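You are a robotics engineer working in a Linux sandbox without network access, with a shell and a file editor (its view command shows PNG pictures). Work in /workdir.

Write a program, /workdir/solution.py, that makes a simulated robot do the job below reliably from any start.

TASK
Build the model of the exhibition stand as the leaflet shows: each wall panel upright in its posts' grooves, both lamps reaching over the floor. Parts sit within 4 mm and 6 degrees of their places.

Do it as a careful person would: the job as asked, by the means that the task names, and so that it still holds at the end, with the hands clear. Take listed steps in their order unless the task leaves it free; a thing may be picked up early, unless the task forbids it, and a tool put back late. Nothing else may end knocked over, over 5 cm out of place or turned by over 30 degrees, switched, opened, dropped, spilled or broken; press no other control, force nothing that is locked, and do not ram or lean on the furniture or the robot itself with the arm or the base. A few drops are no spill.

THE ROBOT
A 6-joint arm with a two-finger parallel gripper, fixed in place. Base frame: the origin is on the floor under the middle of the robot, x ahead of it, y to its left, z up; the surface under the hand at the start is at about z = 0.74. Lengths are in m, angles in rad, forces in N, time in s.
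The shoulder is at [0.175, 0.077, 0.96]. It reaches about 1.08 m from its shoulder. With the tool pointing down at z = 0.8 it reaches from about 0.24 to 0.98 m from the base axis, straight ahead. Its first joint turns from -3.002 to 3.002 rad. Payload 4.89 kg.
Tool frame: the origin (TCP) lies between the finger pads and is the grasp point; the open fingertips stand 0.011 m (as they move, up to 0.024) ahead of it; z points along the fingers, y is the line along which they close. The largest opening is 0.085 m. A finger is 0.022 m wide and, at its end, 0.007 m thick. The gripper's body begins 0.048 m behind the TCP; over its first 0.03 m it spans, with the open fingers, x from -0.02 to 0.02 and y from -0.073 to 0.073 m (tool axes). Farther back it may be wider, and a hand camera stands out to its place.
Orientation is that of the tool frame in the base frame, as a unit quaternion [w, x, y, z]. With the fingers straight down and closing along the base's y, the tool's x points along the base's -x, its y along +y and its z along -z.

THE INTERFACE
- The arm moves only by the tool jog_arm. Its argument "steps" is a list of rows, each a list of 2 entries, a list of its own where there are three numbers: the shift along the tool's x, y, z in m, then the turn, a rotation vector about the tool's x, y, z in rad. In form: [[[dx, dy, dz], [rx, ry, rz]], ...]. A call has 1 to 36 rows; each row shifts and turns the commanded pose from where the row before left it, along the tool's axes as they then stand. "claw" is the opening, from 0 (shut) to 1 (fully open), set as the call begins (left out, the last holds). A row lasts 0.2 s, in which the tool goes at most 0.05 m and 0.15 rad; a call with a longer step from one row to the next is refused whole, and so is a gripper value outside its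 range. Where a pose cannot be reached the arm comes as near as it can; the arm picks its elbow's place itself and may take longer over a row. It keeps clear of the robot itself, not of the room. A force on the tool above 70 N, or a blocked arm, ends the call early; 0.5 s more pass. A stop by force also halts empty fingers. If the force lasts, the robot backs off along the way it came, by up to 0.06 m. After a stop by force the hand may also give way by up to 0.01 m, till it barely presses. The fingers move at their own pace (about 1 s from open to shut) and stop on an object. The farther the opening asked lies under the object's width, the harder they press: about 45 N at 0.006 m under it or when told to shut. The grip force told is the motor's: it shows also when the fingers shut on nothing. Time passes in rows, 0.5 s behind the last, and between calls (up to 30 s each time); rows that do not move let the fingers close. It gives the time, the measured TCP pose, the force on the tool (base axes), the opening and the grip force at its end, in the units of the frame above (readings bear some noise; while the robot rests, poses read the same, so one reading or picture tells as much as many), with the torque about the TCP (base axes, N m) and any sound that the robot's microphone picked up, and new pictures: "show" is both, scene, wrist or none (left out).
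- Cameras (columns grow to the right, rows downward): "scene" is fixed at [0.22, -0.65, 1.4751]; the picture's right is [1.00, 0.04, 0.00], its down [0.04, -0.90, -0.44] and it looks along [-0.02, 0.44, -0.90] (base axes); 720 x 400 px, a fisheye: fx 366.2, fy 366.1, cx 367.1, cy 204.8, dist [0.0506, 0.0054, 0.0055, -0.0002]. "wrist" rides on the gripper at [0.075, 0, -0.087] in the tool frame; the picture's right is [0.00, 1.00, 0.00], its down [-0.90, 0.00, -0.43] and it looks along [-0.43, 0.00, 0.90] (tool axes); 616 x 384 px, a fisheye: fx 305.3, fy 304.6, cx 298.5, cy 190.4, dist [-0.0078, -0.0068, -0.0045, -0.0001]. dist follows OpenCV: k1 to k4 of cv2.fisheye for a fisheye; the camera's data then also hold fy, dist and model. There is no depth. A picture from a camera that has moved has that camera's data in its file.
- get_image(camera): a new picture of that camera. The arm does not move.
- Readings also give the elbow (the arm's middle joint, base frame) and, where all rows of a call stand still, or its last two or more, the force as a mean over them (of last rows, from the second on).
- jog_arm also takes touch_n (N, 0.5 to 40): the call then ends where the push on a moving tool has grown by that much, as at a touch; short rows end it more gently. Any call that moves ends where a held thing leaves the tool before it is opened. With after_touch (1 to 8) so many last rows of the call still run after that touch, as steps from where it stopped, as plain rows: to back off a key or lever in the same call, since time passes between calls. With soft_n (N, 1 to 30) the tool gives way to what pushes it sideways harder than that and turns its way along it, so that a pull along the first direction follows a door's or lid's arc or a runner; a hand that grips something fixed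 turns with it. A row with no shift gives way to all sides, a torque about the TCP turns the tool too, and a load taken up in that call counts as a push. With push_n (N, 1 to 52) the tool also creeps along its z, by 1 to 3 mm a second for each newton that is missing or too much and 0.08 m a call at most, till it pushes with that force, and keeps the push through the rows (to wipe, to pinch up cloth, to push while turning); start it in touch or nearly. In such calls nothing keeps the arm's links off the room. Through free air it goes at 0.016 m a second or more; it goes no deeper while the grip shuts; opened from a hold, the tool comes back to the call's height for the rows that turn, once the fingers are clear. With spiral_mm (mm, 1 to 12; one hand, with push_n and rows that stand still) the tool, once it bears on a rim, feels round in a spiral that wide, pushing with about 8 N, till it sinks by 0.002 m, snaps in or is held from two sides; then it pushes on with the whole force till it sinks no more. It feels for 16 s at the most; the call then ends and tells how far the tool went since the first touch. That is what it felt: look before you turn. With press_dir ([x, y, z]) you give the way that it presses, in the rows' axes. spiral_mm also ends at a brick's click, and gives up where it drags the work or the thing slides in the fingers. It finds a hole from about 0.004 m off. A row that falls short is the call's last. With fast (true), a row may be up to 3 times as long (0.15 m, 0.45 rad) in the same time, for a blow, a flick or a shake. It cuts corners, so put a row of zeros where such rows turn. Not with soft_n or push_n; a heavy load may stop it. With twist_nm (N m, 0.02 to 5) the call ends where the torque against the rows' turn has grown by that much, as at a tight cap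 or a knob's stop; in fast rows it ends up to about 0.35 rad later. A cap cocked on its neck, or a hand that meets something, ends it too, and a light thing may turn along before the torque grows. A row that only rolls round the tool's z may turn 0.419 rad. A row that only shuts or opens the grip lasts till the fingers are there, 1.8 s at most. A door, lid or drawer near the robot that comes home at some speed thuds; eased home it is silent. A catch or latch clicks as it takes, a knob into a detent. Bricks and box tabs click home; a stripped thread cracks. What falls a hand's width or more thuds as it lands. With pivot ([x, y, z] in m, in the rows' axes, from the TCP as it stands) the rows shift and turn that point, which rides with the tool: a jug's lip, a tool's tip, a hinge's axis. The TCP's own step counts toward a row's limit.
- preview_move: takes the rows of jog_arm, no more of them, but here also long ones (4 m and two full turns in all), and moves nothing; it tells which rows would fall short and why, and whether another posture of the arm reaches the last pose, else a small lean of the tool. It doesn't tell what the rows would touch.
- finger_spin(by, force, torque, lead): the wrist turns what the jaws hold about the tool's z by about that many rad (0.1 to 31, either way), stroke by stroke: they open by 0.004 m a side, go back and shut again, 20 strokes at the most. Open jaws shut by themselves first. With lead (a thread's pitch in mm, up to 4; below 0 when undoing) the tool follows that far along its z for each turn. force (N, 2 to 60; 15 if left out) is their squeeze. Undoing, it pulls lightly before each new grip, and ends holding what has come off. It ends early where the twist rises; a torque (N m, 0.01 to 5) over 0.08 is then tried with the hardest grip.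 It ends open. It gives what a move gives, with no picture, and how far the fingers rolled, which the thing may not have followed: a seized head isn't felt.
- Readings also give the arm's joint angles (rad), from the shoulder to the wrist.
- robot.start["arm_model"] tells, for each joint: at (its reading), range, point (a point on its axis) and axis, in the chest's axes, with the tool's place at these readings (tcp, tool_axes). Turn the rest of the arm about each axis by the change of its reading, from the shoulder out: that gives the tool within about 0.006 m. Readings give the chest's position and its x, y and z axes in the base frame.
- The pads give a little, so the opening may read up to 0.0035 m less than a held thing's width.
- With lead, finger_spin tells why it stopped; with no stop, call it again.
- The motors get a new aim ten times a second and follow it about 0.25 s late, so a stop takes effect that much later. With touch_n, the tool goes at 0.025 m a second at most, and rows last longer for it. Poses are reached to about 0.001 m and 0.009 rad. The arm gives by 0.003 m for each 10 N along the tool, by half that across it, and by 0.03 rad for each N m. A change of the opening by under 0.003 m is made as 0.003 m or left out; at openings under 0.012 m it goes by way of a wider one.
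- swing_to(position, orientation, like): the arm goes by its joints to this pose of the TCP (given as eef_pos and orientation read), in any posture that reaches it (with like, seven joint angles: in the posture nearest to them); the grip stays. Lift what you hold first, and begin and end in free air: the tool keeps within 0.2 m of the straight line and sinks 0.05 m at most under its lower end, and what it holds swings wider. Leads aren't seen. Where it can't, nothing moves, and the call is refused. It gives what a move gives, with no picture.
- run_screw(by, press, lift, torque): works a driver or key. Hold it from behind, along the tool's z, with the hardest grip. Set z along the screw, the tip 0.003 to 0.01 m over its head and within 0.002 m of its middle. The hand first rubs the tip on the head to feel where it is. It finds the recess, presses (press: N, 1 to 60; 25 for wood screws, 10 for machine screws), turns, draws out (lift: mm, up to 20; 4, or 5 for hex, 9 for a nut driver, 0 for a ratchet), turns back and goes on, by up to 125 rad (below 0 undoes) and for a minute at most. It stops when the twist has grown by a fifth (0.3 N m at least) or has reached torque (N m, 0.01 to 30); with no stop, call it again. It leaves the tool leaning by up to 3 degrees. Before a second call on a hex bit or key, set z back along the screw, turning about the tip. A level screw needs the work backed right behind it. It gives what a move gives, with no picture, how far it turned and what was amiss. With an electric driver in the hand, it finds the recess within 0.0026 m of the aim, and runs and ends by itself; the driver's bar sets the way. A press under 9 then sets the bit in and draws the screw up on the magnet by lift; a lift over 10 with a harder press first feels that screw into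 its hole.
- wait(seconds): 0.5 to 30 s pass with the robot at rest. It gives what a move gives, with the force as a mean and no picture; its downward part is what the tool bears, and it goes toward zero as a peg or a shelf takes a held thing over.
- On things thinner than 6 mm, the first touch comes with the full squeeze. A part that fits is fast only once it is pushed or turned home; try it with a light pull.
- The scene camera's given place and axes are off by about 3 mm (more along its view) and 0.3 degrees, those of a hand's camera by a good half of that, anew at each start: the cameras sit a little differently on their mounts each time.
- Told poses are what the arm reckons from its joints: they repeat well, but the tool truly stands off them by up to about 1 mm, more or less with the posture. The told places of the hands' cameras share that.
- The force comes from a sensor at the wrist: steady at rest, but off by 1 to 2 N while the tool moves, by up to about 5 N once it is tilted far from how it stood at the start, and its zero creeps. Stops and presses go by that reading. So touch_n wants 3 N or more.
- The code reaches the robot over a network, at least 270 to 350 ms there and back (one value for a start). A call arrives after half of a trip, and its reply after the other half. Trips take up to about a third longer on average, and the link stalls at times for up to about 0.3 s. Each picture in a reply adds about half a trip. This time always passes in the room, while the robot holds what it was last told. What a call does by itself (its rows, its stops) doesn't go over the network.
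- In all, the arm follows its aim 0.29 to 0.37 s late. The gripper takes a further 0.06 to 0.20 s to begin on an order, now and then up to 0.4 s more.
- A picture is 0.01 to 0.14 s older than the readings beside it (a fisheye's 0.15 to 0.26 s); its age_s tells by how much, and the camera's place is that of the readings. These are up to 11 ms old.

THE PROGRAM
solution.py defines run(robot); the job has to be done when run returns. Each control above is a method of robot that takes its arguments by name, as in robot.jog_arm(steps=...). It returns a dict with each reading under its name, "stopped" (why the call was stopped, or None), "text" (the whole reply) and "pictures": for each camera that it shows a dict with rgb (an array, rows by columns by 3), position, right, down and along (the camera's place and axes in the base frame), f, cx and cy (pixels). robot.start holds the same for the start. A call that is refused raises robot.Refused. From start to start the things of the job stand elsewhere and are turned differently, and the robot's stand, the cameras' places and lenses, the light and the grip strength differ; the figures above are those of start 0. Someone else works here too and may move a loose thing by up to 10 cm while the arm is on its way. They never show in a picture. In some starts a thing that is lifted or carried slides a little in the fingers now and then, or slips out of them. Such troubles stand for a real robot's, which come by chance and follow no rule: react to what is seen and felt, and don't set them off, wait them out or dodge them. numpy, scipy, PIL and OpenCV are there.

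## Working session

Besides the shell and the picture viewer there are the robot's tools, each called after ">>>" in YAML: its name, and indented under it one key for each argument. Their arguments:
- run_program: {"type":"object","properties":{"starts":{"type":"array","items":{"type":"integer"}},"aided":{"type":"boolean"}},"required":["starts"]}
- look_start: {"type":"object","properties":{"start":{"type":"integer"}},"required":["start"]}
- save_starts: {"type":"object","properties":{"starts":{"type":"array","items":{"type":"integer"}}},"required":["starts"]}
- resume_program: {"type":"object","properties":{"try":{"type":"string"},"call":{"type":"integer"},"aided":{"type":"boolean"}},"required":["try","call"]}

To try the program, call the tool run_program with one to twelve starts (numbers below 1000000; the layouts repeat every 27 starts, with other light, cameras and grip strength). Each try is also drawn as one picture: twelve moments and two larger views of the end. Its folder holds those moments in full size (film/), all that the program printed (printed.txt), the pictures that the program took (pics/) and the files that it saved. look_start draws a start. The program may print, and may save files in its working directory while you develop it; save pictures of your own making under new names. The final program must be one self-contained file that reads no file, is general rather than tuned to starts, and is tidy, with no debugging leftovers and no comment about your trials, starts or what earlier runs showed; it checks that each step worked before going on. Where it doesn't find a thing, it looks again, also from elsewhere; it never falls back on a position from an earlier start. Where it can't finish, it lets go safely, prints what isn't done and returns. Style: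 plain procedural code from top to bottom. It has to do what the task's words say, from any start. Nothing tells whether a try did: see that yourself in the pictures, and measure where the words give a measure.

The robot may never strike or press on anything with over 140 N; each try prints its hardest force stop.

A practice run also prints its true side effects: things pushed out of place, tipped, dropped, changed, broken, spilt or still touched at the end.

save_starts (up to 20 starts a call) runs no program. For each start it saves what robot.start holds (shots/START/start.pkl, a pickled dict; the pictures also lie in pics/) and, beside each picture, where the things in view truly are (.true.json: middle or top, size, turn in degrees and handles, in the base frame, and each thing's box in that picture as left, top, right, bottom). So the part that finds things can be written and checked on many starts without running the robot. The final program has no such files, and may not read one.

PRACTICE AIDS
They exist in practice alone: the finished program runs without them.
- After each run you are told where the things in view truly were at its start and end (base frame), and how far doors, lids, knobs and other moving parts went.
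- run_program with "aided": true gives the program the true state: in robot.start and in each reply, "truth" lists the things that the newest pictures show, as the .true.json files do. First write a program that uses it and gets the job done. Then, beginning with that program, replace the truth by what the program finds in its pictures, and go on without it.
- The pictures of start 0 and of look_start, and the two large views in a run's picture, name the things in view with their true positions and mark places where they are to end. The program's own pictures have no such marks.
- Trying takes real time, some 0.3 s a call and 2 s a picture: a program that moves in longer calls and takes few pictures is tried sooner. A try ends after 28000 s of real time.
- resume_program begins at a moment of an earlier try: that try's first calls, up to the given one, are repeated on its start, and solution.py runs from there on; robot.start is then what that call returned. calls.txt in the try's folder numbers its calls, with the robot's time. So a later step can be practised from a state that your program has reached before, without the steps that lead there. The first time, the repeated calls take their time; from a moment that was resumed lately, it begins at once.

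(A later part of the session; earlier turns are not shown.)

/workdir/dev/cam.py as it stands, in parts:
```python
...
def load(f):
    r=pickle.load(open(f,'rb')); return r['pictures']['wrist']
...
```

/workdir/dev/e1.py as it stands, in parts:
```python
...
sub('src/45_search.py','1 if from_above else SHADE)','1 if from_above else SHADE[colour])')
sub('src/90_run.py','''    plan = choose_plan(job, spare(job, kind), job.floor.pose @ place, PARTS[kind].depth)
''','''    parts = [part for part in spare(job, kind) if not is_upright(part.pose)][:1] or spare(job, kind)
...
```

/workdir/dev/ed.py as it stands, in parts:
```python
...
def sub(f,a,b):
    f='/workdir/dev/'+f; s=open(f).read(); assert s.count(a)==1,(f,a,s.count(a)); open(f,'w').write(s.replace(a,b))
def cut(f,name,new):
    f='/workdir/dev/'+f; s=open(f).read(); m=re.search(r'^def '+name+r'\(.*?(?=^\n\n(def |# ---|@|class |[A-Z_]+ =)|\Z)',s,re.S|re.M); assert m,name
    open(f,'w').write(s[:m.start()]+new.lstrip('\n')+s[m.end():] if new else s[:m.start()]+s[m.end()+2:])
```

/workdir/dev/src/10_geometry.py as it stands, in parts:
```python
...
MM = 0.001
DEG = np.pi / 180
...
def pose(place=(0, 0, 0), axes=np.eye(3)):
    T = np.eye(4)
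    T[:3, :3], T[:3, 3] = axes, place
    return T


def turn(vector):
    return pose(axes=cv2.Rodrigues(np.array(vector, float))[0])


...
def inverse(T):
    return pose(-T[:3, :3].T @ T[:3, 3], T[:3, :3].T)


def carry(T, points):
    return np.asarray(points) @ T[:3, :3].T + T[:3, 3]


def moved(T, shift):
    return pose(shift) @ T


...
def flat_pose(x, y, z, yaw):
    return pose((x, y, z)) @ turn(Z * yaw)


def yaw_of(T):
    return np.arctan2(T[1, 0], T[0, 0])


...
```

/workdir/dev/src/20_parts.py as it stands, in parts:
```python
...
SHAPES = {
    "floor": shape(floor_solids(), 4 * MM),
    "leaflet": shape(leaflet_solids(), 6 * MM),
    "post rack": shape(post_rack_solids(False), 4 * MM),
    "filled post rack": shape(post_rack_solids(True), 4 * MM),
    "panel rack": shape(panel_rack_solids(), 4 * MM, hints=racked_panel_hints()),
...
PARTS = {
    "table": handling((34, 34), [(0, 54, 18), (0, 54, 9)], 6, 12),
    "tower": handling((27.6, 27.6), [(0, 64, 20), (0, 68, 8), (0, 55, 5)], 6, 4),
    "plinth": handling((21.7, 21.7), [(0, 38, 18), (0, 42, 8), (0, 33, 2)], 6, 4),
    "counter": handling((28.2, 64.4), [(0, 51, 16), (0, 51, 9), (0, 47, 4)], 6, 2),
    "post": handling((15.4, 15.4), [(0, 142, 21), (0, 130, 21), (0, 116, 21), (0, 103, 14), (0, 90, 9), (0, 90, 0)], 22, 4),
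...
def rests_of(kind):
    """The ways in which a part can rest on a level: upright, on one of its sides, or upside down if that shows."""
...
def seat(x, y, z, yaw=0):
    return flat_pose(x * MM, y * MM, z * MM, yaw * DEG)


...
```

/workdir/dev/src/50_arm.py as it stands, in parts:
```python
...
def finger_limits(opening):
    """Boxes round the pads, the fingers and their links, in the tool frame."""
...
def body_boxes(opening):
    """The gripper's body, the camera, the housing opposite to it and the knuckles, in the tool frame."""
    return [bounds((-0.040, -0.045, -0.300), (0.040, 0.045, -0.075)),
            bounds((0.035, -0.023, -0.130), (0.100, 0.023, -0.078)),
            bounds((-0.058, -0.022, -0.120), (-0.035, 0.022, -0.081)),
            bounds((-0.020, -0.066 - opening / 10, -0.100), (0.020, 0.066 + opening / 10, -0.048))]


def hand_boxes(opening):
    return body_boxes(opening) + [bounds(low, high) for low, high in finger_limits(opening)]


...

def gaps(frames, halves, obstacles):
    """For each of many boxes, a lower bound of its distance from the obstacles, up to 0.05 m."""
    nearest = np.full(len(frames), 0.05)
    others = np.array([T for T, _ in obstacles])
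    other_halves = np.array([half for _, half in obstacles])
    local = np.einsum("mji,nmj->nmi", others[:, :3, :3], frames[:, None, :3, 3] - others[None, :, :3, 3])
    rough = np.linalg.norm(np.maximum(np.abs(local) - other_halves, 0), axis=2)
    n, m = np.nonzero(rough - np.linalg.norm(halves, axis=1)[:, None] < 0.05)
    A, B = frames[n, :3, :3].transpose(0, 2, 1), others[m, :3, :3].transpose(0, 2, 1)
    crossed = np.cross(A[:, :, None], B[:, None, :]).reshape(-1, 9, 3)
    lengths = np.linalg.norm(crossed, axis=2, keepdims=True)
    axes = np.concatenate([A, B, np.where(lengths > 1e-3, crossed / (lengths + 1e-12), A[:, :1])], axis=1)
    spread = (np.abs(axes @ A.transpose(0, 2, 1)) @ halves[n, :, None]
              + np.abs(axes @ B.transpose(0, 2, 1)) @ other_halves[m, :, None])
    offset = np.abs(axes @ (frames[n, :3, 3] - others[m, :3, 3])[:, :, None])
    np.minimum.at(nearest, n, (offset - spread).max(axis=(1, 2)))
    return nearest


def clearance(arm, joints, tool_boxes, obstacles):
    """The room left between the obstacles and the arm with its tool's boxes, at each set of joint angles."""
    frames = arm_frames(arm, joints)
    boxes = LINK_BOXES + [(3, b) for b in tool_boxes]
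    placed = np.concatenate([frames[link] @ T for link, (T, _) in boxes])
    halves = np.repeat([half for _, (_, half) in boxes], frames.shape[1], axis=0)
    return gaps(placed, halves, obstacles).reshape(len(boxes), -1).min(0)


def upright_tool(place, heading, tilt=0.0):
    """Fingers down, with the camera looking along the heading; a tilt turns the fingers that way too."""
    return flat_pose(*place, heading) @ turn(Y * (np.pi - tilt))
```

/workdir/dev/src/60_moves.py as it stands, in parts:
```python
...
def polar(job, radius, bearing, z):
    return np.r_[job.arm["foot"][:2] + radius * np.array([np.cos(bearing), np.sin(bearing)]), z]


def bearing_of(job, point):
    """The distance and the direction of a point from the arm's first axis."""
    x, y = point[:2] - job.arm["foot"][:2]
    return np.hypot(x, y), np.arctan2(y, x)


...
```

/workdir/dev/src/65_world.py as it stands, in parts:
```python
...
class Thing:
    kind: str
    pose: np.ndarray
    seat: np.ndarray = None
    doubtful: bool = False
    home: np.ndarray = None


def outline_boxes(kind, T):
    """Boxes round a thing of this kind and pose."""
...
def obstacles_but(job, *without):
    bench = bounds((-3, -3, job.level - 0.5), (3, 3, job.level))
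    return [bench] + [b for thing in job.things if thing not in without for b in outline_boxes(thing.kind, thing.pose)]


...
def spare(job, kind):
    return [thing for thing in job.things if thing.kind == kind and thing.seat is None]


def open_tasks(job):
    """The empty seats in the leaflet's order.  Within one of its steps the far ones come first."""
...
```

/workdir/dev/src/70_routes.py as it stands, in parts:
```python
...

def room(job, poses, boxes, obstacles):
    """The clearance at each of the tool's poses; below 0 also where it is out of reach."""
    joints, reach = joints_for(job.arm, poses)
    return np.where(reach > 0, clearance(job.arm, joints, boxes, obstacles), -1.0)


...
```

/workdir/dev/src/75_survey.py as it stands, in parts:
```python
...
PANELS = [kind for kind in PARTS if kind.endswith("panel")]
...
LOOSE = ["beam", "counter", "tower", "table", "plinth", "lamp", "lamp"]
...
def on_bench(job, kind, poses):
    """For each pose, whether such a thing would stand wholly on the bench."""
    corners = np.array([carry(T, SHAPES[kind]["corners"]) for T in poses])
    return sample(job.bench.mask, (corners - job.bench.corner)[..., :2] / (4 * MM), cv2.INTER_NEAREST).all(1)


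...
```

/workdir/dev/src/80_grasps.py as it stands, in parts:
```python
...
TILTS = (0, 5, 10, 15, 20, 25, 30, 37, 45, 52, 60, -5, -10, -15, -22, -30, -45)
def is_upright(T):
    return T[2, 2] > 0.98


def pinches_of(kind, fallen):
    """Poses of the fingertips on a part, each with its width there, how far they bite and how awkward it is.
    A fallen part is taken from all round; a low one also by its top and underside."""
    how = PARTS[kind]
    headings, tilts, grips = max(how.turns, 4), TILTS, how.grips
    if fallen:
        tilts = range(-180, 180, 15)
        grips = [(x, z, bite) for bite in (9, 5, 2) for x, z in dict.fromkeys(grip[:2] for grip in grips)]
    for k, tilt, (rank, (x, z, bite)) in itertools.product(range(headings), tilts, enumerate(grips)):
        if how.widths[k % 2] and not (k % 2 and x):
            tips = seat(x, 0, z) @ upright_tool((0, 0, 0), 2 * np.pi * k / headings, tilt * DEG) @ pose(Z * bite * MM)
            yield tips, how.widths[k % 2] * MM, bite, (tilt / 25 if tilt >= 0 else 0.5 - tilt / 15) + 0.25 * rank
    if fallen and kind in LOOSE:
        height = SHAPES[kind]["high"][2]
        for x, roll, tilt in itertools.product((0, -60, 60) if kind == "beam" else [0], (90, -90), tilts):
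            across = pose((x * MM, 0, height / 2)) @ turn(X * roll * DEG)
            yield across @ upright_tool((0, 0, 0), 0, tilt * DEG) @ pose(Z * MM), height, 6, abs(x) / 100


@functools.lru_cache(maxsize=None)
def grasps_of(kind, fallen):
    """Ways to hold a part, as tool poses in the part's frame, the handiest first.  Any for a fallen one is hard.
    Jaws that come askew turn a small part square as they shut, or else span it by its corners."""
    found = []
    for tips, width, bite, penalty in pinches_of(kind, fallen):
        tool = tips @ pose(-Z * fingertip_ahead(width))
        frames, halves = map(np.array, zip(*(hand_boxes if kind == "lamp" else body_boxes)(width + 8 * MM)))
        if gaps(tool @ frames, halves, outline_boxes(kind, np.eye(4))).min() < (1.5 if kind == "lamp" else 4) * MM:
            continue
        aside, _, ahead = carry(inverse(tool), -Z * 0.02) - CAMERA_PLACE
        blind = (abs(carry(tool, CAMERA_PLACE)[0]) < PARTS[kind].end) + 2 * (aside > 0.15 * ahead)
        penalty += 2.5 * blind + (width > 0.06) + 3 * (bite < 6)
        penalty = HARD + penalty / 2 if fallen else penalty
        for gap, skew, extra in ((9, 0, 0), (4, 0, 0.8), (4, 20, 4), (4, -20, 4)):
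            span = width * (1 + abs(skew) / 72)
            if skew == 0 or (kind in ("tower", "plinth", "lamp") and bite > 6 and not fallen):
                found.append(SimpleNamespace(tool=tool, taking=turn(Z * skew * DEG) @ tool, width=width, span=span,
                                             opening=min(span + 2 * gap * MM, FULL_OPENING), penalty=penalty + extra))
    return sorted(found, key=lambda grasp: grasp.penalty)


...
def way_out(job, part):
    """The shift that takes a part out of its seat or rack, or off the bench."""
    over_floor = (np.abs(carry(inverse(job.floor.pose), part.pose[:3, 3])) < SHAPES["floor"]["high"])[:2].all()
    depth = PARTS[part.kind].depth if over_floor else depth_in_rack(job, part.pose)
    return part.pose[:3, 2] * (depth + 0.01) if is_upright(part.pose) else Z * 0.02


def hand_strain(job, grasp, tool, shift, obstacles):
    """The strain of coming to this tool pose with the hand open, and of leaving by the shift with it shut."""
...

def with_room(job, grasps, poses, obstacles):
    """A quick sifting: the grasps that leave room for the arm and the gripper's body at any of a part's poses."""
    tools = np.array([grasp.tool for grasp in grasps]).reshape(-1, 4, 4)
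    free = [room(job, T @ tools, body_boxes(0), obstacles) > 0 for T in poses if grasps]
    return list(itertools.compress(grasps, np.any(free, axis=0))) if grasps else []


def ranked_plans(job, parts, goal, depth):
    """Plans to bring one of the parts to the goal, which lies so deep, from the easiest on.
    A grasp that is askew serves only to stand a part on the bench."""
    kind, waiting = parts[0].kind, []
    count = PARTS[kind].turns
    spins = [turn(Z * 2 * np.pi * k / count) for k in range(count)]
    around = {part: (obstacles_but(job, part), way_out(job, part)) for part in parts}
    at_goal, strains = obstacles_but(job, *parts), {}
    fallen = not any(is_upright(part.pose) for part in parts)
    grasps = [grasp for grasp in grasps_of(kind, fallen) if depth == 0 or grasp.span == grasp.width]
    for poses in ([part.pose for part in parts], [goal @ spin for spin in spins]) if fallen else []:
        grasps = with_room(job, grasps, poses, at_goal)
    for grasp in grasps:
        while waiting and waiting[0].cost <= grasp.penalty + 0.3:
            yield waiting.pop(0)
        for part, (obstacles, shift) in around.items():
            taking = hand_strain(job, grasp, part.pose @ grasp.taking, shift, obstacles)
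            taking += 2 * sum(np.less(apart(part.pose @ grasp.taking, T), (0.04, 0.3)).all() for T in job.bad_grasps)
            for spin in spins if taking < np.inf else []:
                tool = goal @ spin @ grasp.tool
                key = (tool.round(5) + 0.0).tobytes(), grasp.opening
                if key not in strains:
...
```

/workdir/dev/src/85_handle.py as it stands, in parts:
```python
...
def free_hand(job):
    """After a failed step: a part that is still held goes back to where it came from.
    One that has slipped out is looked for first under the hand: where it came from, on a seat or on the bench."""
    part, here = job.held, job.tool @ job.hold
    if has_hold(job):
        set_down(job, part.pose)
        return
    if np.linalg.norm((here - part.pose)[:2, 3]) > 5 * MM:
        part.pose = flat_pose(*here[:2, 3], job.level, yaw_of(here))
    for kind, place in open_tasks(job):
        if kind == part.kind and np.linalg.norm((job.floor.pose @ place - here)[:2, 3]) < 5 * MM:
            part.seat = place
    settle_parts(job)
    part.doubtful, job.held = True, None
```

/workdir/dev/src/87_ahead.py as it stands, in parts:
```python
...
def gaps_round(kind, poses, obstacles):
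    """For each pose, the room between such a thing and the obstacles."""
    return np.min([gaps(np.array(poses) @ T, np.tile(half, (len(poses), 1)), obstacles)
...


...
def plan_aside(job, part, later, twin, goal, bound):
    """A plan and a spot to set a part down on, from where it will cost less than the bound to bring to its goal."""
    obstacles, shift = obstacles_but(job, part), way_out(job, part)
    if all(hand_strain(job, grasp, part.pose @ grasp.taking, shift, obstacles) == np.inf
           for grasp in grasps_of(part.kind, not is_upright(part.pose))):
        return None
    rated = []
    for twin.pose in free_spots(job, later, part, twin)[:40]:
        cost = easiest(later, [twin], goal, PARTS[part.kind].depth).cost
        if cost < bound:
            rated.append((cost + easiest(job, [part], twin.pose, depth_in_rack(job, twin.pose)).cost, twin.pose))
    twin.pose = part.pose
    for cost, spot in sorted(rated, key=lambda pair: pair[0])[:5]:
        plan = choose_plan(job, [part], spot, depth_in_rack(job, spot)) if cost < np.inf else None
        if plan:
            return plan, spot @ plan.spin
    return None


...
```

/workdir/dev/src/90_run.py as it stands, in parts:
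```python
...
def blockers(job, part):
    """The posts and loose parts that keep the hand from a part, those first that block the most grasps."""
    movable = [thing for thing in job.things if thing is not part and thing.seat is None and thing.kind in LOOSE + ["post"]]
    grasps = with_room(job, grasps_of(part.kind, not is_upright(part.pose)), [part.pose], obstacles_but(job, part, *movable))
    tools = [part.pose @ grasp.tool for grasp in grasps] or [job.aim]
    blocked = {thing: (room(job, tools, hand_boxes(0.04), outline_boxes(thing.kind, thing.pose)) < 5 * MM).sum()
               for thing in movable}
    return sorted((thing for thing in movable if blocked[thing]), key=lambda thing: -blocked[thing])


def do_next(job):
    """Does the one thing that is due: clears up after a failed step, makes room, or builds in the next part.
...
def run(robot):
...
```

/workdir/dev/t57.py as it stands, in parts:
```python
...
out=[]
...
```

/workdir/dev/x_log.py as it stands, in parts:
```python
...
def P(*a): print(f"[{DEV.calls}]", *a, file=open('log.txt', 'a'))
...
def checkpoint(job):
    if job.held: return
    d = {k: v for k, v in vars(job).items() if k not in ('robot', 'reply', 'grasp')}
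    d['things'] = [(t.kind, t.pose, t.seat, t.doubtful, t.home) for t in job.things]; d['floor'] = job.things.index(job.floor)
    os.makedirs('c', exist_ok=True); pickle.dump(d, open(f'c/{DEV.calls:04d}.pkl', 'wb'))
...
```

```bash
cd /workdir/dev && cat > mc.py <<'E'
from wd import *
def cases(n,seed=0):
    rng=np.random.default_rng(seed); fs=sorted(glob.glob('/workdir/runs/042_*/c/*.pkl')+glob.glob('/workdir/runs/036_*/c/*.pkl')); out=[]
    while len(out)<n:
        f=fs[rng.integers(len(fs))]; d=pickle.load(open(f,'rb')); job=SimpleNamespace(**d); job.things=[Thing(*t) for t in d['things']]; job.floor=job.things[d['floor']]
        tasks=open_tasks(job)
        if not tasks or any(t.doubtful or (t.kind in PARTS and not is_upright(t.pose)) for t in job.things): continue
        kind,place=tasks[0]
        if kind in PANELS or not spare(job,kind) or (kind=='post' and rng.random()<0.4): continue
        part=spare(job,kind)[rng.integers(len(spare(job,kind)))]; goal=job.floor.pose@place; src=part.pose
        obs=obstacles_but(job,part)[1:]; R=rests_of(kind)
        for k in range(60):
            xy=src[:2,3]+rng.uniform(0,0.9)*(goal-src)[:2,3]+rng.normal(0,0.04,2)
            over=(np.abs(carry(inverse(job.floor.pose),np.r_[xy,job.level]))<SHAPES['floor']['high'])[:2].all()
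            rest=R[rng.integers(1,len(R))] if rng.random()<0.88 or kind=='post' else R[0]
            T=flat_pose(*xy,job.level+over*0.028,rng.uniform(-np.pi,np.pi))@rest
            if gaps_round(kind,[moved(T,Z*MM)],obs)[0]<0.3*MM or not on_bench(job,kind,[T])[0]: continue
            if rng.random()<0.5:
                a=rng.uniform(0,7); P=[moved(T,np.r_[np.cos(a),np.sin(a),0]*s) for s in np.arange(0,0.05,0.001)]
                g=gaps_round(kind,[moved(p,Z*MM) for p in P],obs); hit=np.nonzero(g<0.3*MM)[0]
                if len(hit): T=P[hit[0]-1]
            part.pose=T; job.aim=job.tool=upright_tool(polar(job,0.5,bearing_of(job,job.floor.pose[:3,3])[1],1.15),bearing_of(job,job.floor.pose[:3,3])[1]); job.width=0.085; job.bad_grasps=[]
            out.append((job,part,over)); break
    return out
def can_take(job,part):
    obs,shift=obstacles_but(job,part),way_out(job,part)
    G=with_room(job,grasps_of(part.kind,not is_upright(part.pose)),[part.pose],obs)
    return any(hand_strain(job,g,part.pose@g.taking,shift,obs)<np.inf for g in G)
def nearest(job,part):
    return sorted((round(gaps_round(part.kind,[moved(part.pose,Z*MM)],outline_boxes(t.kind,t.pose))[0]*1e3),t.kind) for t in job.things if t is not part)[:3]
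if __name__=='__main__':
    import collections
    C=cases(int(sys.argv[1])); st=collections.Counter(); tot=collections.Counter(); t=time.time()
    for i,(job,part,over) in enumerate(C):
        ok=can_take(job,part); tot[part.kind]+=1; st[part.kind]+=not ok
        if not ok: print(i,part.kind,'floor' if over else 'bench','up',part.pose[2,2].round(1),'r',round(bearing_of(job,part.pose[:3,3])[0],2),nearest(job,part),flush=True)
    print({k:(st[k],tot[k]) for k in tot},sum(st.values()),round(time.time()-t),'s')
E
OMP_NUM_THREADS=1 timeout 550 python3 mc.py 200
```

```text
0 table bench up -1.0 r 0.77 [(2, 'post rack'), (11, 'lamp'), (15, 'post')]
2 post bench up 0.0 r 0.75 [(8, 'floor'), (27, 'post'), (46, 'post rack')]
8 post floor up 0.0 r 0.9 [(0, 'floor'), (7, 'plinth'), (8, 'table')]
19 post bench up 0.0 r 0.72 [(6, 'floor'), (31, 'post rack'), (37, 'lamp')]
27 lamp floor up 0.0 r 0.82 [(1, 'floor'), (4, 'plinth'), (24, 'post')]
31 table bench up -1.0 r 0.82 [(5, 'post rack'), (17, 'post'), (21, 'post')]
38 post floor up 0.0 r 0.95 [(1, 'floor'), (18, 'post'), (29, 'leaflet')]
51 counter bench up 0.0 r 0.85 [(1, 'post rack'), (15, 'post'), (20, 'leaflet')]
58 lamp floor up 0.0 r 0.8 [(1, 'floor'), (27, 'tower'), (29, 'post')]
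61 post bench up 0.0 r 0.96 [(1, 'post rack'), (28, 'floor'), (31, 'post')]
62 plinth bench up -1.0 r 0.64 [(0, 'floor'), (50, 'beam'), (50, 'counter')]
64 lamp bench up -1.0 r 0.73 [(1, 'floor'), (21, 'purple panel'), (32, 'post rack')]
71 lamp bench up 0.0 r 0.82 [(1, 'floor'), (19, 'post'), (22, 'white panel')]
87 tower bench up -1.0 r 0.83 [(1, 'floor'), (50, 'beam'), (50, 'counter')]
88 table bench up -1.0 r 0.77 [(1, 'post rack'), (14, 'post'), (17, 'post')]
99 counter bench up -1.0 r 0.57 [(7, 'post rack'), (17, 'lamp'), (21, 'post')]
111 post bench up 0.0 r 0.74 [(2, 'post rack'), (8, 'lamp'), (50, 'beam')]
112 post bench up 0.0 r 0.82 [(8, 'floor'), (17, 'post rack'), (33, 'post')]
124 post floor up 0.0 r 0.59 [(1, 'counter'), (1, 'floor'), (15, 'tower')]
126 post floor up 0.0 r 0.65 [(1, 'floor'), (17, 'post rack'), (19, 'counter')]
128 post floor up 0.0 r 0.85 [(0, 'counter'), (1, 'floor'), (18, 'tower')]
131 plinth bench up -1.0 r 1.01 [(50, 'beam'), (50, 'counter'), (50, 'floor')]
134 lamp bench up 1.0 r 0.89 [(17, 'floor'), (35, 'post'), (38, 'orange panel')]
135 post bench up 0.0 r 0.84 [(5, 'floor'), (31, 'post rack'), (33, 'lamp')]
141 tower bench up -1.0 r 0.75 [(0, 'floor'), (38, 'post rack'), (50, 'beam')]
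150 tower floor up 0.0 r 0.7 [(1, 'floor'), (5, 'plinth'), (6, 'post rack')]
166 post floor up 0.0 r 0.67 [(1, 'floor'), (1, 'tower'), (21, 'post')]
168 post floor up 0.0 r 0.5 [(1, 'floor'), (2, 'tower'), (21, 'post')]
178 lamp floor up 0.0 r 0.83 [(1, 'floor'), (1, 'white panel'), (10, 'post')]
179 post floor up 0.0 r 0.66 [(1, 'floor'), (1, 'post'), (20, 'post rack')]
189 plinth bench up -1.0 r 0.66 [(16, 'floor'), (33, 'counter'), (36, 'post rack')]
199 post floor up 0.0 r 0.68 [(0, 'plinth'), (1, 'floor'), (12, 'post')]
{'table': (3, 19), 'counter': (2, 31), 'post': (15, 70), 'lamp': (6, 27), 'tower': (3, 15), 'plinth': (3, 27), 'beam': (0, 11)} 32 39 s
```

```bash
cd /workdir/dev && cat ed.py; cat > e_.py <<'E'
from ed import *
cut('src/80_grasps.py','pinches_of','''def all_round(kind):
    """Points all over a part at which to take it when it has fallen, each with its widths there."""
    how, (length, _, height) = PARTS[kind], SHAPES[kind]["high"] / MM
    if kind == "table":
        return [(0, 54, how.widths), (0, 4, (28.2, 28.2)), (0, 29, (7.7, 7.7))]
    xs = np.linspace(11 - length, length - 11, 5 if length > 50 else 3) if kind in PANELS + ["beam", "counter"] else [0]
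    zs = np.linspace(height - 9, 9, 3 if kind in PANELS else int(height / 15))
    usual = list(dict.fromkeys(grip[:2] for grip in how.grips))
    return [(x, z, how.widths) for x, z in usual + [(x, z) for z in zs for x in xs if kind not in ("lamp", "beam")]]


def pinches_of(kind, fallen):
    """Poses of the fingertips on a part, each with its width there, how far they bite and how awkward it is.
    A fallen part is taken from all round; a low one also by its top and underside."""
    how = PARTS[kind]
    headings, tilts, grips = max(how.turns, 4), TILTS, [(x, z, bite, how.widths) for x, z, bite in how.grips]
    if fallen:
        tilts = range(-180, 180, 15)
        grips = [(x, z, bite, widths) for bite in (9, 5, 2) for x, z, widths in all_round(kind)]
    for k, tilt, (rank, (x, z, bite, widths)) in itertools.product(range(headings), tilts, enumerate(grips)):
        if widths[k % 2] and not (k % 2 and x):
            tips = seat(x, 0, z) @ upright_tool((0, 0, 0), 2 * np.pi * k / headings, tilt * DEG) @ pose(Z * bite * MM)
            yield tips, widths[k % 2] * MM, bite, (tilt / 25 if tilt >= 0 else 0.5 - tilt / 15) + 0.25 * rank
    if fallen and kind in LOOSE:
        height = SHAPES[kind]["high"][2]
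        for x, roll, tilt in itertools.product((0, -60, 60) if kind == "beam" else [0], (90, -90), tilts):
            across = pose((x * MM, 0, height / 2)) @ turn(X * roll * DEG)
            yield across @ upright_tool((0, 0, 0), 0, tilt * DEG) @ pose(Z * MM), height, 6, abs(x) / 100
''')
E
python3 e_.py && OMP_NUM_THREADS=1 timeout 550 python3 mc.py 200
```

```text
import re
def sub(f,a,b):
    f='/workdir/dev/'+f; s=open(f).read(); assert s.count(a)==1,(f,a,s.count(a)); open(f,'w').write(s.replace(a,b))
def cut(f,name,new):
    f='/workdir/dev/'+f; s=open(f).read(); m=re.search(r'^def '+name+r'\(.*?(?=^\n\n(def |# ---|@|class |[A-Z_]+ =)|\Z)',s,re.S|re.M); assert m,name
    open(f,'w').write(s[:m.start()]+new.lstrip('\n')+s[m.end():] if new else s[:m.start()]+s[m.end()+2:])
2 post bench up 0.0 r 0.75 [(8, 'floor'), (27, 'post'), (46, 'post rack')]
27 lamp floor up 0.0 r 0.82 [(1, 'floor'), (4, 'plinth'), (24, 'post')]
58 lamp floor up 0.0 r 0.8 [(1, 'floor'), (27, 'tower'), (29, 'post')]
61 post bench up 0.0 r 0.96 [(1, 'post rack'), (28, 'floor'), (31, 'post')]
64 lamp bench up -1.0 r 0.73 [(1, 'floor'), (21, 'purple panel'), (32, 'post rack')]
71 lamp bench up 0.0 r 0.82 [(1, 'floor'), (19, 'post'), (22, 'white panel')]
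134 lamp bench up 1.0 r 0.89 [(17, 'floor'), (35, 'post'), (38, 'orange panel')]
178 lamp floor up 0.0 r 0.83 [(1, 'floor'), (1, 'white panel'), (10, 'post')]
{'table': (0, 19), 'counter': (0, 31), 'post': (2, 70), 'lamp': (6, 27), 'tower': (0, 15), 'plinth': (0, 27), 'beam': (0, 11)} 8 100 s
```

```bash
cd /workdir/dev && cat > e_.py <<'E'
from ed import *
g='src/80_grasps.py'
sub('src/65_world.py','''    home: np.ndarray = None
''','''    home: np.ndarray = None
    dropped: bool = False
''')
cut(g,'all_round','''def points_all_over(kind):
    """The x and z of the points at which to take a fallen part, each with its widths there."""
    how, (length, _, height) = PARTS[kind], SHAPES[kind]["high"] / MM
    if kind == "table":
        return [(0, 54, how.widths), (0, 4, (28.2, 28.2)), (0, 29, (7.7, 7.7))]
    points = list(dict.fromkeys(grip[:2] for grip in how.grips))
    xs = np.linspace(11 - length, length - 11, 5 if length > 50 else 3) if length > 30 else [0]
    zs = np.linspace(height - 9, 9, 3 if kind in PANELS else int(height / 15))
    return [(x, z, how.widths) for x, z in points + [(x, z) for z in zs for x in xs if kind not in ("lamp", "beam")]]
''')
sub(g,'all_round(kind)]','points_all_over(kind)]')
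sub(g,'''@functools.lru_cache(maxsize=None)
def grasps_of(''','''def fouls(kind, tool, width):
    """Whether a part that is held so would be touched by anything but the pads."""
    frames, halves = map(np.array, zip(*(hand_boxes if kind == "lamp" else body_boxes)(width + 8 * MM)))
    points = carry(inverse(tool), SHAPES[kind]["edges"][:, 0])
    return (gaps(tool @ frames, halves, outline_boxes(kind, np.eye(4))).min() < (1.5 if kind == "lamp" else 4) * MM
            or any(((low < points) & (points < high)).all(1).any() for low, high in finger_limits(width + MM)))


@functools.lru_cache(maxsize=None)
def grasps_of(''')
sub(g,'''        frames, halves = map(np.array, zip(*(hand_boxes if kind == "lamp" else body_boxes)(width + 8 * MM)))
        if gaps(tool @ frames, halves, outline_boxes(kind, np.eye(4))).min() < (1.5 if kind == "lamp" else 4) * MM:
            continue
''','''        if fouls(kind, tool, width):
            continue
''')
sub(g,'''def with_room(job, grasps, poses, obstacles):
    """A quick sifting: the grasps that leave room for the arm and the gripper's body at any of a part's poses."""
    tools = np.array([grasp.tool for grasp in grasps]).reshape(-1, 4, 4)
    free = [room(job, T @ tools, body_boxes(0), obstacles) > 0 for T in poses if grasps]
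    return list(itertools.compress(grasps, np.any(free, axis=0))) if grasps else []
''','''def with_room(job, grasps, poses, obstacles):
    """A quick sifting: the grasps that point downwards and leave room for the arm and the hand at any of a part's poses."""
    tools, widths = np.array([grasp.tool for grasp in grasps]), np.array([grasp.width for grasp in grasps])
    free = np.zeros(len(grasps), bool)
    for T, width in itertools.product(poses, set(widths)):
        tried = ~free & (widths == width) & (tools[:, :3, 2] @ T[2, :3] <= 0.1)
        if tried.any():
            free[tried] = room(job, T @ tools[tried], hand_boxes(width), obstacles) > MM
    return list(itertools.compress(grasps, free))


def grasps_for(job, parts, goals, obstacles):
    """The usual grasps if one of the parts is upright; if all have fallen, those from all round that have room."""
    kind = parts[0].kind
    usual = grasps_of(kind, False) if any(is_upright(part.pose) for part in parts) else []
    if not all(part.dropped or not is_upright(part.pose) for part in parts):
        return usual
    further = with_room(job, grasps_of(kind, True), [part.pose for part in parts], obstacles)
    return sorted(usual + (with_room(job, further, goals, obstacles) if goals else further), key=lambda grasp: grasp.penalty)


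def can_take(job, part, obstacles):
    """The grasps with which the hand gets at a part and away with it."""
    shift = way_out(job, part)
    return (grasp for grasp in grasps_for(job, [part], [], obstacles)
            if hand_strain(job, grasp, part.pose @ grasp.taking, shift, obstacles) < np.inf)
''')
sub(g,'''    fallen = not any(is_upright(part.pose) for part in parts)
    grasps = [grasp for grasp in grasps_of(kind, fallen) if depth == 0 or grasp.span == grasp.width]
    for poses in ([part.pose for part in parts], [goal @ spin for spin in spins]) if fallen else []:
        grasps = with_room(job, grasps, poses, at_goal)
    for grasp in grasps:
''','''    grasps = grasps_for(job, parts, [goal @ spin for spin in spins], at_goal)
    for grasp in (grasp for grasp in grasps if depth == 0 or grasp.span == grasp.width):
''')
sub('src/87_ahead.py','''    obstacles, shift = obstacles_but(job, part), way_out(job, part)
    if all(hand_strain(job, grasp, part.pose @ grasp.taking, shift, obstacles) == np.inf
           for grasp in grasps_of(part.kind, not is_upright(part.pose))):
        return None
''','''    if not any(can_take(job, part, obstacles_but(job, part))):
        return None
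''')
sub('src/90_run.py','''    grasps = with_room(job, grasps_of(part.kind, not is_upright(part.pose)), [part.pose], obstacles_but(job, part, *movable))
    tools = [part.pose @ grasp.tool for grasp in grasps] or [job.aim]
''','''    tools = [part.pose @ grasp.tool for grasp in can_take(job, part, obstacles_but(job, part, *movable))] or [job.aim]
''')
sub('src/85_handle.py','''    part.doubtful, job.held = True, None''','''    part.doubtful, part.dropped, job.held = True, True, None''')
s=open('x_log.py').read().replace("t.doubtful, t.home)","t.doubtful, t.home, t.dropped)"); open('x_log.py','w').write(s)
s=open('mc.py').read()
s=s[:s.index('def can_take')]+s[s.index('def nearest'):]
s=s.replace('ok=can_take(job,part)','ok=any(can_take(job,part,obstacles_but(job,part)))').replace('part.pose=T; job.aim','part.pose=T; part.dropped=True; job.aim')
open('mc.py','w').write(s)
E
cat > cmp_.py <<'E'
import numpy as np,glob,pickle,sys
ns={}
for d in ('src_bak_042','src'):
    g={}
    for f in sorted(glob.glob(f'/workdir/dev/{d}/*.py')): exec(compile(open(f).read(),f,'exec'),g)
    print(d,{k:(len(g['grasps_of'](k,False)),len(g['grasps_of'](k,True))) for k in g['PARTS']})
E
python3 e_.py && time OMP_NUM_THREADS=1 python3 cmp_.py; OMP_NUM_THREADS=1 timeout 400 python3 mc.py 200
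```

```text
src_bak_042 {'table': (816, 1760), 'tower': (680, 1640), 'plinth': (680, 1824), 'counter': (408, 1224), 'post': (736, 2264), 'teal panel': (212, 744), 'white panel': (212, 744), 'orange panel': (212, 744), 'purple panel': (500, 1180), 'lamp': (372, 1236), 'beam': (360, 1136)}
src {'table': (816, 3944), 'tower': (680, 4312), 'plinth': (680, 3552), 'counter': (408, 4520), 'post': (736, 6744), 'teal panel': (212, 2208), 'white panel': (212, 2208), 'orange panel': (212, 2208), 'purple panel': (500, 2908), 'lamp': (372, 1236), 'beam': (360, 1136)}
2 post bench up 0.0 r 0.75 [(8, 'floor'), (27, 'post'), (46, 'post rack')]
27 lamp floor up 0.0 r 0.82 [(1, 'floor'), (4, 'plinth'), (24, 'post')]
58 lamp floor up 0.0 r 0.8 [(1, 'floor'), (27, 'tower'), (29, 'post')]
61 post bench up 0.0 r 0.96 [(1, 'post rack'), (28, 'floor'), (31, 'post')]
64 lamp bench up -1.0 r 0.73 [(1, 'floor'), (21, 'purple panel'), (32, 'post rack')]
71 lamp bench up 0.0 r 0.82 [(1, 'floor'), (19, 'post'), (22, 'white panel')]
134 lamp bench up 1.0 r 0.89 [(17, 'floor'), (35, 'post'), (38, 'orange panel')]
178 lamp floor up 0.0 r 0.83 [(1, 'floor'), (1, 'white panel'), (10, 'post')]
{'table': (0, 19), 'counter': (0, 31), 'post': (2, 70), 'lamp': (6, 27), 'tower': (0, 15), 'plinth': (0, 27), 'beam': (0, 11)} 8 100 s
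real	0m11.291s
user	0m11.181s
sys	0m0.084s
```

```bash
cd /workdir/dev && cat > mc2.py <<'E'
from mc import *
import collections
def solve(job,part,n=7):
    LOG.clear(); n0=len(open_tasks(job)); 
    for k in range(n):
        try: do_next(job)
        except Trouble as e: LOG.append('NO'); return False
        if part.seat is not None: return True
        if is_upright(part.pose) and part.kind=='post' and k>0: return True
    return False
if __name__=='__main__':
    C=cases(int(sys.argv[1]))
    for i,(job,part,over) in enumerate(C):
        if i%2!=int(sys.argv[2]) or (len(sys.argv)>3 and str(i) not in sys.argv[3:]): continue
        t=time.time(); d=(i,part.kind,'floor' if over else 'bench','up',part.pose[2,2].round(1),'r',round(bearing_of(job,part.pose[:3,3])[0],2),nearest(job,part))
        ok=solve(job,part); print('OK ' if ok else 'BAD',*d,*LOG,round(time.time()-t),'s',flush=True)
E
(OMP_NUM_THREADS=1 timeout 500 python3 mc2.py 200 0 > o0.txt 2>&1 &); OMP_NUM_THREADS=1 timeout 500 python3 mc2.py 200 1 > o1.txt 2>&1; sleep 2; cat o0.txt o1.txt | cut -c1-220
```

```text
OK  0 table bench up -1.0 r 0.77 [(2, 'post rack'), (11, 'lamp'), (15, 'post')] ASIDE:tabl10.3 ASIDE:tabl8.7 52 s
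OK  2 post bench up 0.0 r 0.75 [(8, 'floor'), (27, 'post'), (46, 'post rack')] ASIDE:post15.3 56 s
OK  4 lamp bench up 0.0 r 0.88 [(50, 'beam'), (50, 'counter'), (50, 'floor')] ASIDE:lamp5.1 ASIDE:lamp9.8 15 s
OK  6 post floor up 0.0 r 0.82 [(0, 'floor'), (35, 'post rack'), (48, 'plinth')] ASIDE:post14.3 54 s
OK  8 post floor up 0.0 r 0.9 [(0, 'floor'), (7, 'plinth'), (8, 'table')] ASIDE:post15.0 62 s
OK  10 post floor up 0.0 r 0.58 [(1, 'floor'), (25, 'post rack'), (46, 'counter')] ASIDE:post7.6 55 s
OK  12 counter floor up -1.0 r 0.62 [(1, 'floor'), (50, 'beam'), (50, 'lamp')] ASIDE:coun8.3 ASIDE:coun5.7 47 s
OK  14 post floor up 0.0 r 0.67 [(1, 'floor'), (39, 'tower'), (50, 'beam')] ASIDE:post13.6 54 s
OK  16 counter floor up -1.0 r 0.69 [(1, 'floor'), (50, 'beam'), (50, 'lamp')] ASIDE:coun8.5 ASIDE:coun5.6 47 s
OK  18 counter bench up -1.0 r 0.66 [(50, 'beam'), (50, 'floor'), (50, 'lamp')] ASIDE:coun8.4 ASIDE:coun5.8 43 s
OK  1 counter bench up 0.0 r 0.72 [(50, 'beam'), (50, 'floor'), (50, 'lamp')] ASIDE:coun10.1 38 s
OK  3 post bench up 0.0 r 0.57 [(24, 'floor'), (30, 'post rack'), (50, 'beam')] ASIDE:post13.9 63 s
OK  5 post floor up 0.0 r 0.68 [(0, 'table'), (1, 'floor'), (31, 'counter')] ASIDE:post13.3 60 s
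OK  7 table bench up 0.1 r 0.64 [(1, 'counter'), (50, 'beam'), (50, 'floor')] ASIDE:tabl8.9 23 s
OK  9 post floor up 0.0 r 0.65 [(1, 'floor'), (34, 'plinth'), (50, 'beam')] ASIDE:post13.7 55 s
OK  11 post floor up 0.0 r 0.74 [(1, 'floor'), (24, 'tower'), (37, 'post rack')] ASIDE:post13.7 71 s
OK  13 counter floor up -1.0 r 0.68 [(1, 'floor'), (27, 'post rack'), (27, 'table')] ASIDE:coun8.5 ASIDE:coun5.8 45 s
OK  15 table bench up -1.0 r 0.7 [(1, 'lamp'), (50, 'beam'), (50, 'counter')] ASIDE:tabl10.2 ASIDE:tabl8.7 38 s
OK  17 post floor up 0.0 r 0.75 [(1, 'floor'), (10, 'tower'), (22, 'table')] ASIDE:post14.3 56 s
```

```bash
cd /workdir/dev && cat > e_.py <<'E'
from ed import *
g='src/80_grasps.py'
sub(g,'''            yield tips, widths[k % 2] * MM, bite, (tilt / 25 if tilt >= 0 else 0.5 - tilt / 15) + 0.25 * rank
''','''            penalty = (tilt / 25 if tilt >= 0 else 0.5 - tilt / 15) + rank * min(0.25, 4 / len(grips))
            yield tips, widths[k % 2] * MM, bite, penalty
''')
E
python3 e_.py; cat > t121.py <<'E'
from mc2 import *
import cProfile,pstats
C=cases(12); job,part,over=C[int(sys.argv[1])]; grasps_of(part.kind,True)
cProfile.run('print(solve(job,part),LOG)','/tmp/p'); pstats.Stats('/tmp/p').sort_stats('cumtime').print_stats(28)
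E
OMP_NUM_THREADS=1 python3 t121.py 9 | cut -c1-150 | grep -v "^$"
```

```text
True ['ASIDE:post11.9']
Thu Dec 31 18:42:14 2026    /tmp/p
         7974883 function calls (7974823 primitive calls) in 57.186 seconds
   Ordered by: cumulative time
   List reduced from 260 to 28 due to restriction <28>
   ncalls  tottime  percall  cumtime  percall filename:lineno(function)
        1    0.000    0.000   57.186   57.186 {built-in method builtins.exec}
        1    0.000    0.000   57.186   57.186 <string>:1(<module>)
        1    0.000    0.000   57.186   57.186 /workdir/dev/mc2.py:3(solve)
        2    0.000    0.000   57.184   28.592 /workdir/dev/src/90_run.py:14(do_next)
        2    0.000    0.000   57.124   28.562 /workdir/dev/src/87_ahead.py:101(make_room)
      170    0.112    0.001   56.474    0.332 /workdir/dev/src/80_grasps.py:145(ranked_plans)
  171/119    0.000    0.000   55.633    0.468 {built-in method builtins.next}
       83    0.004    0.000   55.633    0.670 /workdir/dev/src/87_ahead.py:8(easiest)
        1    0.001    0.001   55.024   55.024 /workdir/dev/src/87_ahead.py:84(plan_aside)
    10385    0.668    0.000   50.467    0.005 /workdir/dev/src/50_arm.py:133(clearance)
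    12060   15.341    0.001   48.575    0.004 /workdir/dev/src/50_arm.py:114(gaps)
       86    0.002    0.000   46.933    0.546 /workdir/dev/src/80_grasps.py:128(grasps_for)
      145    0.424    0.003   46.285    0.319 /workdir/dev/src/80_grasps.py:117(with_room)
      361    0.017    0.000   45.604    0.126 /workdir/dev/src/70_routes.py:5(room)
    12060   22.449    0.002   22.449    0.002 {built-in method numpy._core._multiarray_umath.c_einsum}
     9297    0.132    0.000    8.966    0.001 /workdir/dev/src/80_grasps.py:107(hand_strain)
    14015    0.074    0.000    7.037    0.001 /workdir/dev/src/80_grasps.py:76(strain)
   166366    5.312    0.000    5.312    0.000 {method 'reduce' of 'numpy.ufunc' objects}
    21549    1.213    0.000    2.805    0.000 /workdir/dev/src/50_arm.py:25(joints_for)
       15    0.000    0.000    2.100    0.140 /workdir/dev/src/87_ahead.py:21(rehearse)
    14652    0.051    0.000    1.340    0.000 /workdir/dev/src/50_arm.py:104(hand_boxes)
    10389    0.494    0.000    1.321    0.000 /workdir/dev/src/50_arm.py:47(arm_frames)
   159642    0.665    0.000    1.227    0.000 /workdir/dev/src/50_arm.py:65(bounds)
   126981    0.736    0.000    1.123    0.000 /workdir/dev/src/50_arm.py:21(turns)
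        2    0.000    0.000    0.911    0.455 /workdir/dev/src/80_grasps.py:173(choose_plan)
```

```bash
cd /workdir/dev && cat > e_.py <<'E'
from ed import *
sub('src/50_arm.py','''    local = np.einsum("mji,nmj->nmi", others[:, :3, :3], frames[:, None, :3, 3] - others[None, :, :3, 3])
    rough = np.linalg.norm(np.maximum(np.abs(local) - other_halves, 0), axis=2)
    n, m = np.nonzero(rough - np.linalg.norm(halves, axis=1)[:, None] < 0.05)
''','''    local = np.linalg.inv(others)[:, :3] @ frames[:, :, 3].T
    outside = np.maximum(np.abs(local) - other_halves[..., None], 0)
    m, n = np.nonzero((outside ** 2).sum(1) < (np.linalg.norm(halves, axis=1) + farthest) ** 2)
''')
sub('src/50_arm.py','''def gaps(frames, halves, obstacles):
    """For each of many boxes, a lower bound of its distance from the obstacles, up to 0.05 m."""
    nearest = np.full(len(frames), 0.05)
''','''def gaps(frames, halves, obstacles, farthest=0.05):
    """For each of many boxes, a lower bound of its distance from the obstacles, up to the farthest that matters."""
    nearest = np.full(len(frames), farthest)
''')
sub('src/50_arm.py','''def clearance(arm, joints, tool_boxes, obstacles):''','''def clearance(arm, joints, tool_boxes, obstacles, farthest=0.05):''')
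sub('src/50_arm.py','''gaps(placed, halves, obstacles).reshape''','''gaps(placed, halves, obstacles, farthest).reshape''')
sub('src/70_routes.py','''def room(job, poses, boxes, obstacles):''','''def room(job, poses, boxes, obstacles, farthest=0.05):''')
sub('src/70_routes.py','''clearance(job.arm, joints, boxes, obstacles), -1.0)''','''clearance(job.arm, joints, boxes, obstacles, farthest), -1.0)''')
sub('src/80_grasps.py','''        if tried.any():
            free[tried] = room(job, T @ tools[tried], hand_boxes(width), obstacles) > MM
''','''        for nearby in obstacles[:1], obstacles:
            if tried.any():
                tried[tried] = room(job, T @ tools[tried], hand_boxes(width), nearby, 2 * MM) > MM
        free |= tried
''')
E
python3 e_.py; OMP_NUM_THREADS=1 python3 t121.py 9 | cut -c1-150 | grep -v "^$" | head -24
```

```text
True ['ASIDE:post11.9']
Thu Dec 31 18:42:45 2026    /tmp/p
         8227546 function calls (8227486 primitive calls) in 16.165 seconds
   Ordered by: cumulative time
   List reduced from 260 to 28 due to restriction <28>
   ncalls  tottime  percall  cumtime  percall filename:lineno(function)
        1    0.000    0.000   16.165   16.165 {built-in method builtins.exec}
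        1    0.000    0.000   16.165   16.165 <string>:1(<module>)
        1    0.000    0.000   16.165   16.165 /workdir/dev/mc2.py:3(solve)
        2    0.000    0.000   16.162    8.081 /workdir/dev/src/90_run.py:14(do_next)
        2    0.000    0.000   16.118    8.059 /workdir/dev/src/87_ahead.py:101(make_room)
      170    0.112    0.001   15.878    0.093 /workdir/dev/src/80_grasps.py:147(ranked_plans)
       83    0.004    0.000   15.591    0.188 /workdir/dev/src/87_ahead.py:8(easiest)
  171/119    0.000    0.000   15.591    0.131 {built-in method builtins.next}
        1    0.001    0.001   14.761   14.761 /workdir/dev/src/87_ahead.py:84(plan_aside)
    10680    0.766    0.000    9.052    0.001 /workdir/dev/src/50_arm.py:133(clearance)
     9297    0.136    0.000    7.484    0.001 /workdir/dev/src/80_grasps.py:107(hand_strain)
       86    0.002    0.000    7.389    0.086 /workdir/dev/src/80_grasps.py:130(grasps_for)
    12355    3.824    0.000    6.850    0.001 /workdir/dev/src/50_arm.py:114(gaps)
      145    0.441    0.003    6.693    0.046 /workdir/dev/src/80_grasps.py:117(with_room)
      656    0.021    0.000    5.957    0.009 /workdir/dev/src/70_routes.py:5(room)
    14015    0.076    0.000    5.482    0.000 /workdir/dev/src/80_grasps.py:76(strain)
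    21844    1.305    0.000    3.008    0.000 /workdir/dev/src/50_arm.py:25(joints_for)
    10684    0.585    0.000    1.533    0.000 /workdir/dev/src/50_arm.py:47(arm_frames)
```

```bash
cd /workdir/dev && (OMP_NUM_THREADS=1 timeout 560 python3 mc2.py 200 0 > o0.txt 2>&1 &) ; cat > mc3.py <<'E'
from mc2 import *
def pcases(n,seed=0):
    rng=np.random.default_rng(seed); fs=sorted(glob.glob('/workdir/runs/042_*/c/*.pkl')+glob.glob('/workdir/runs/036_*/c/*.pkl')); out=[]
    while len(out)<n:
        f=fs[rng.integers(len(fs))]; d=pickle.load(open(f,'rb')); job=SimpleNamespace(**d); job.things=[Thing(*t) for t in d['things']]; job.floor=job.things[d['floor']]
        tasks=open_tasks(job)
        if not tasks or any(t.doubtful or (t.kind in PARTS and not is_upright(t.pose)) for t in job.things): continue
        kind,place=tasks[0]
        if kind not in PANELS: continue
        part=spare(job,kind)[0]; goal=job.floor.pose@place; src=part.pose
        obs=obstacles_but(job,part)[1:]
        for k in range(60):
            xy=src[:2,3]+rng.uniform(0,0.9)*(goal-src)[:2,3]+rng.normal(0,0.015,2)
            within=lambda t:(np.abs(carry(inverse(t.pose),np.r_[xy,job.level]))<SHAPES[t.kind]['high'])[:2].all()
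            over='floor' if within(job.floor) else 'rack' if within(spare(job,'panel rack')[0]) else 'bench'
            T=flat_pose(*xy,job.level+dict(floor=.028,rack=.0225,bench=0)[over]+0.002,yaw_of(src)+rng.normal(0,0.5))
            if gaps_round(kind,[T],obs)[0]<0.3*MM or not on_bench(job,kind,[T])[0]: continue
            s=rng.choice((-1,1)); P=[T@turn(X*s*a*DEG) for a in range(0,91)]
            g=gaps_round(kind,P,obs); hit=np.nonzero(g<0.1*MM)[0]; a=hit[0]-1 if len(hit) else 90
            part.pose=P[a]; part.dropped=True; b=bearing_of(job,job.floor.pose[:3,3])[1]; job.aim=job.tool=upright_tool(polar(job,0.5,b,1.15),b); job.width=0.085; job.bad_grasps=[]
            out.append((job,part,f'{over} {a}')); break
    return out
if __name__=='__main__':
    for i,(job,part,over) in enumerate(pcases(int(sys.argv[1]))):
        if len(sys.argv)>2 and str(i) not in sys.argv[2:]: continue
        t=time.time(); d=(i,part.kind,over,'r',round(bearing_of(job,part.pose[:3,3])[0],2),nearest(job,part),any(can_take(job,part,obstacles_but(job,part))))
        ok=solve(job,part); print('OK ' if ok else 'BAD',*d,*LOG,round(time.time()-t),'s',flush=True)
E
OMP_NUM_THREADS=1 timeout 560 python3 mc3.py 70 | cut -c1-200; grep -c OK o0.txt; grep -v "^OK" o0.txt | cut -c1-200
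```

```text
BAD 0 teal panel floor 54 r 0.66 [(1, 'counter'), (1, 'floor'), (8, 'tower')] False NO 1 s
0Traceback (most recent call last):
  File "/workdir/dev/mc3.py", line 27, in <module>
    ok=solve(job,part); print('OK ' if ok else 'BAD',*d,*LOG,round(time.time()-t),'s',flush=True)
  File "/workdir/dev/mc2.py", line 6, in solve
    try: do_next(job)
         ~~~~~~~^^^^^
  File "/workdir/dev/src/90_run.py", line 28, in do_next
    if make_room(job, tasks, shift, in_floors_way(job, shift)):
       ~~~~~~~~~^^^^^^^^^^^^^^^^^^^^^^^^^^^^^^^^^^^^^^^^^^^^^^
  File "/workdir/dev/src/87_ahead.py", line 108, in make_room
    found = plan_aside(job, part, later, plan.part, goal, np.inf if part in in_the_way else plan.cost - 2)
  File "/workdir/dev/src/87_ahead.py", line 90, in plan_aside
    cost = easiest(later, [twin], goal, PARTS[part.kind].depth).cost
           ~~~~~~~^^^^^^^^^^^^^^^^^^^^^^^^^^^^^^^^^^^^^^^^^^^^^
  File "/workdir/dev/src/87_ahead.py", line 9, in easiest
    return next(ranked_plans(job, parts, goal, depth), SimpleNamespace(part=parts[0], cost=np.inf))
  File "/workdir/dev/src/80_grasps.py", line 153, in ranked_plans
    around = {part: (obstacles_but(job, part), way_out(job, part)) for part in parts}
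                                               ~~~~~~~^^^^^^^^^^^
  File "/workdir/dev/src/80_grasps.py", line 102, in way_out
    over_floor = (np.abs(carry(inverse(job.floor.pose), part.pose[:3, 3])) < SHAPES["floor"]["high"])[:2].all()
                                                        ~~~~~~~~~^^^^^^^
TypeError: 'NoneType' object is not subscriptable
```

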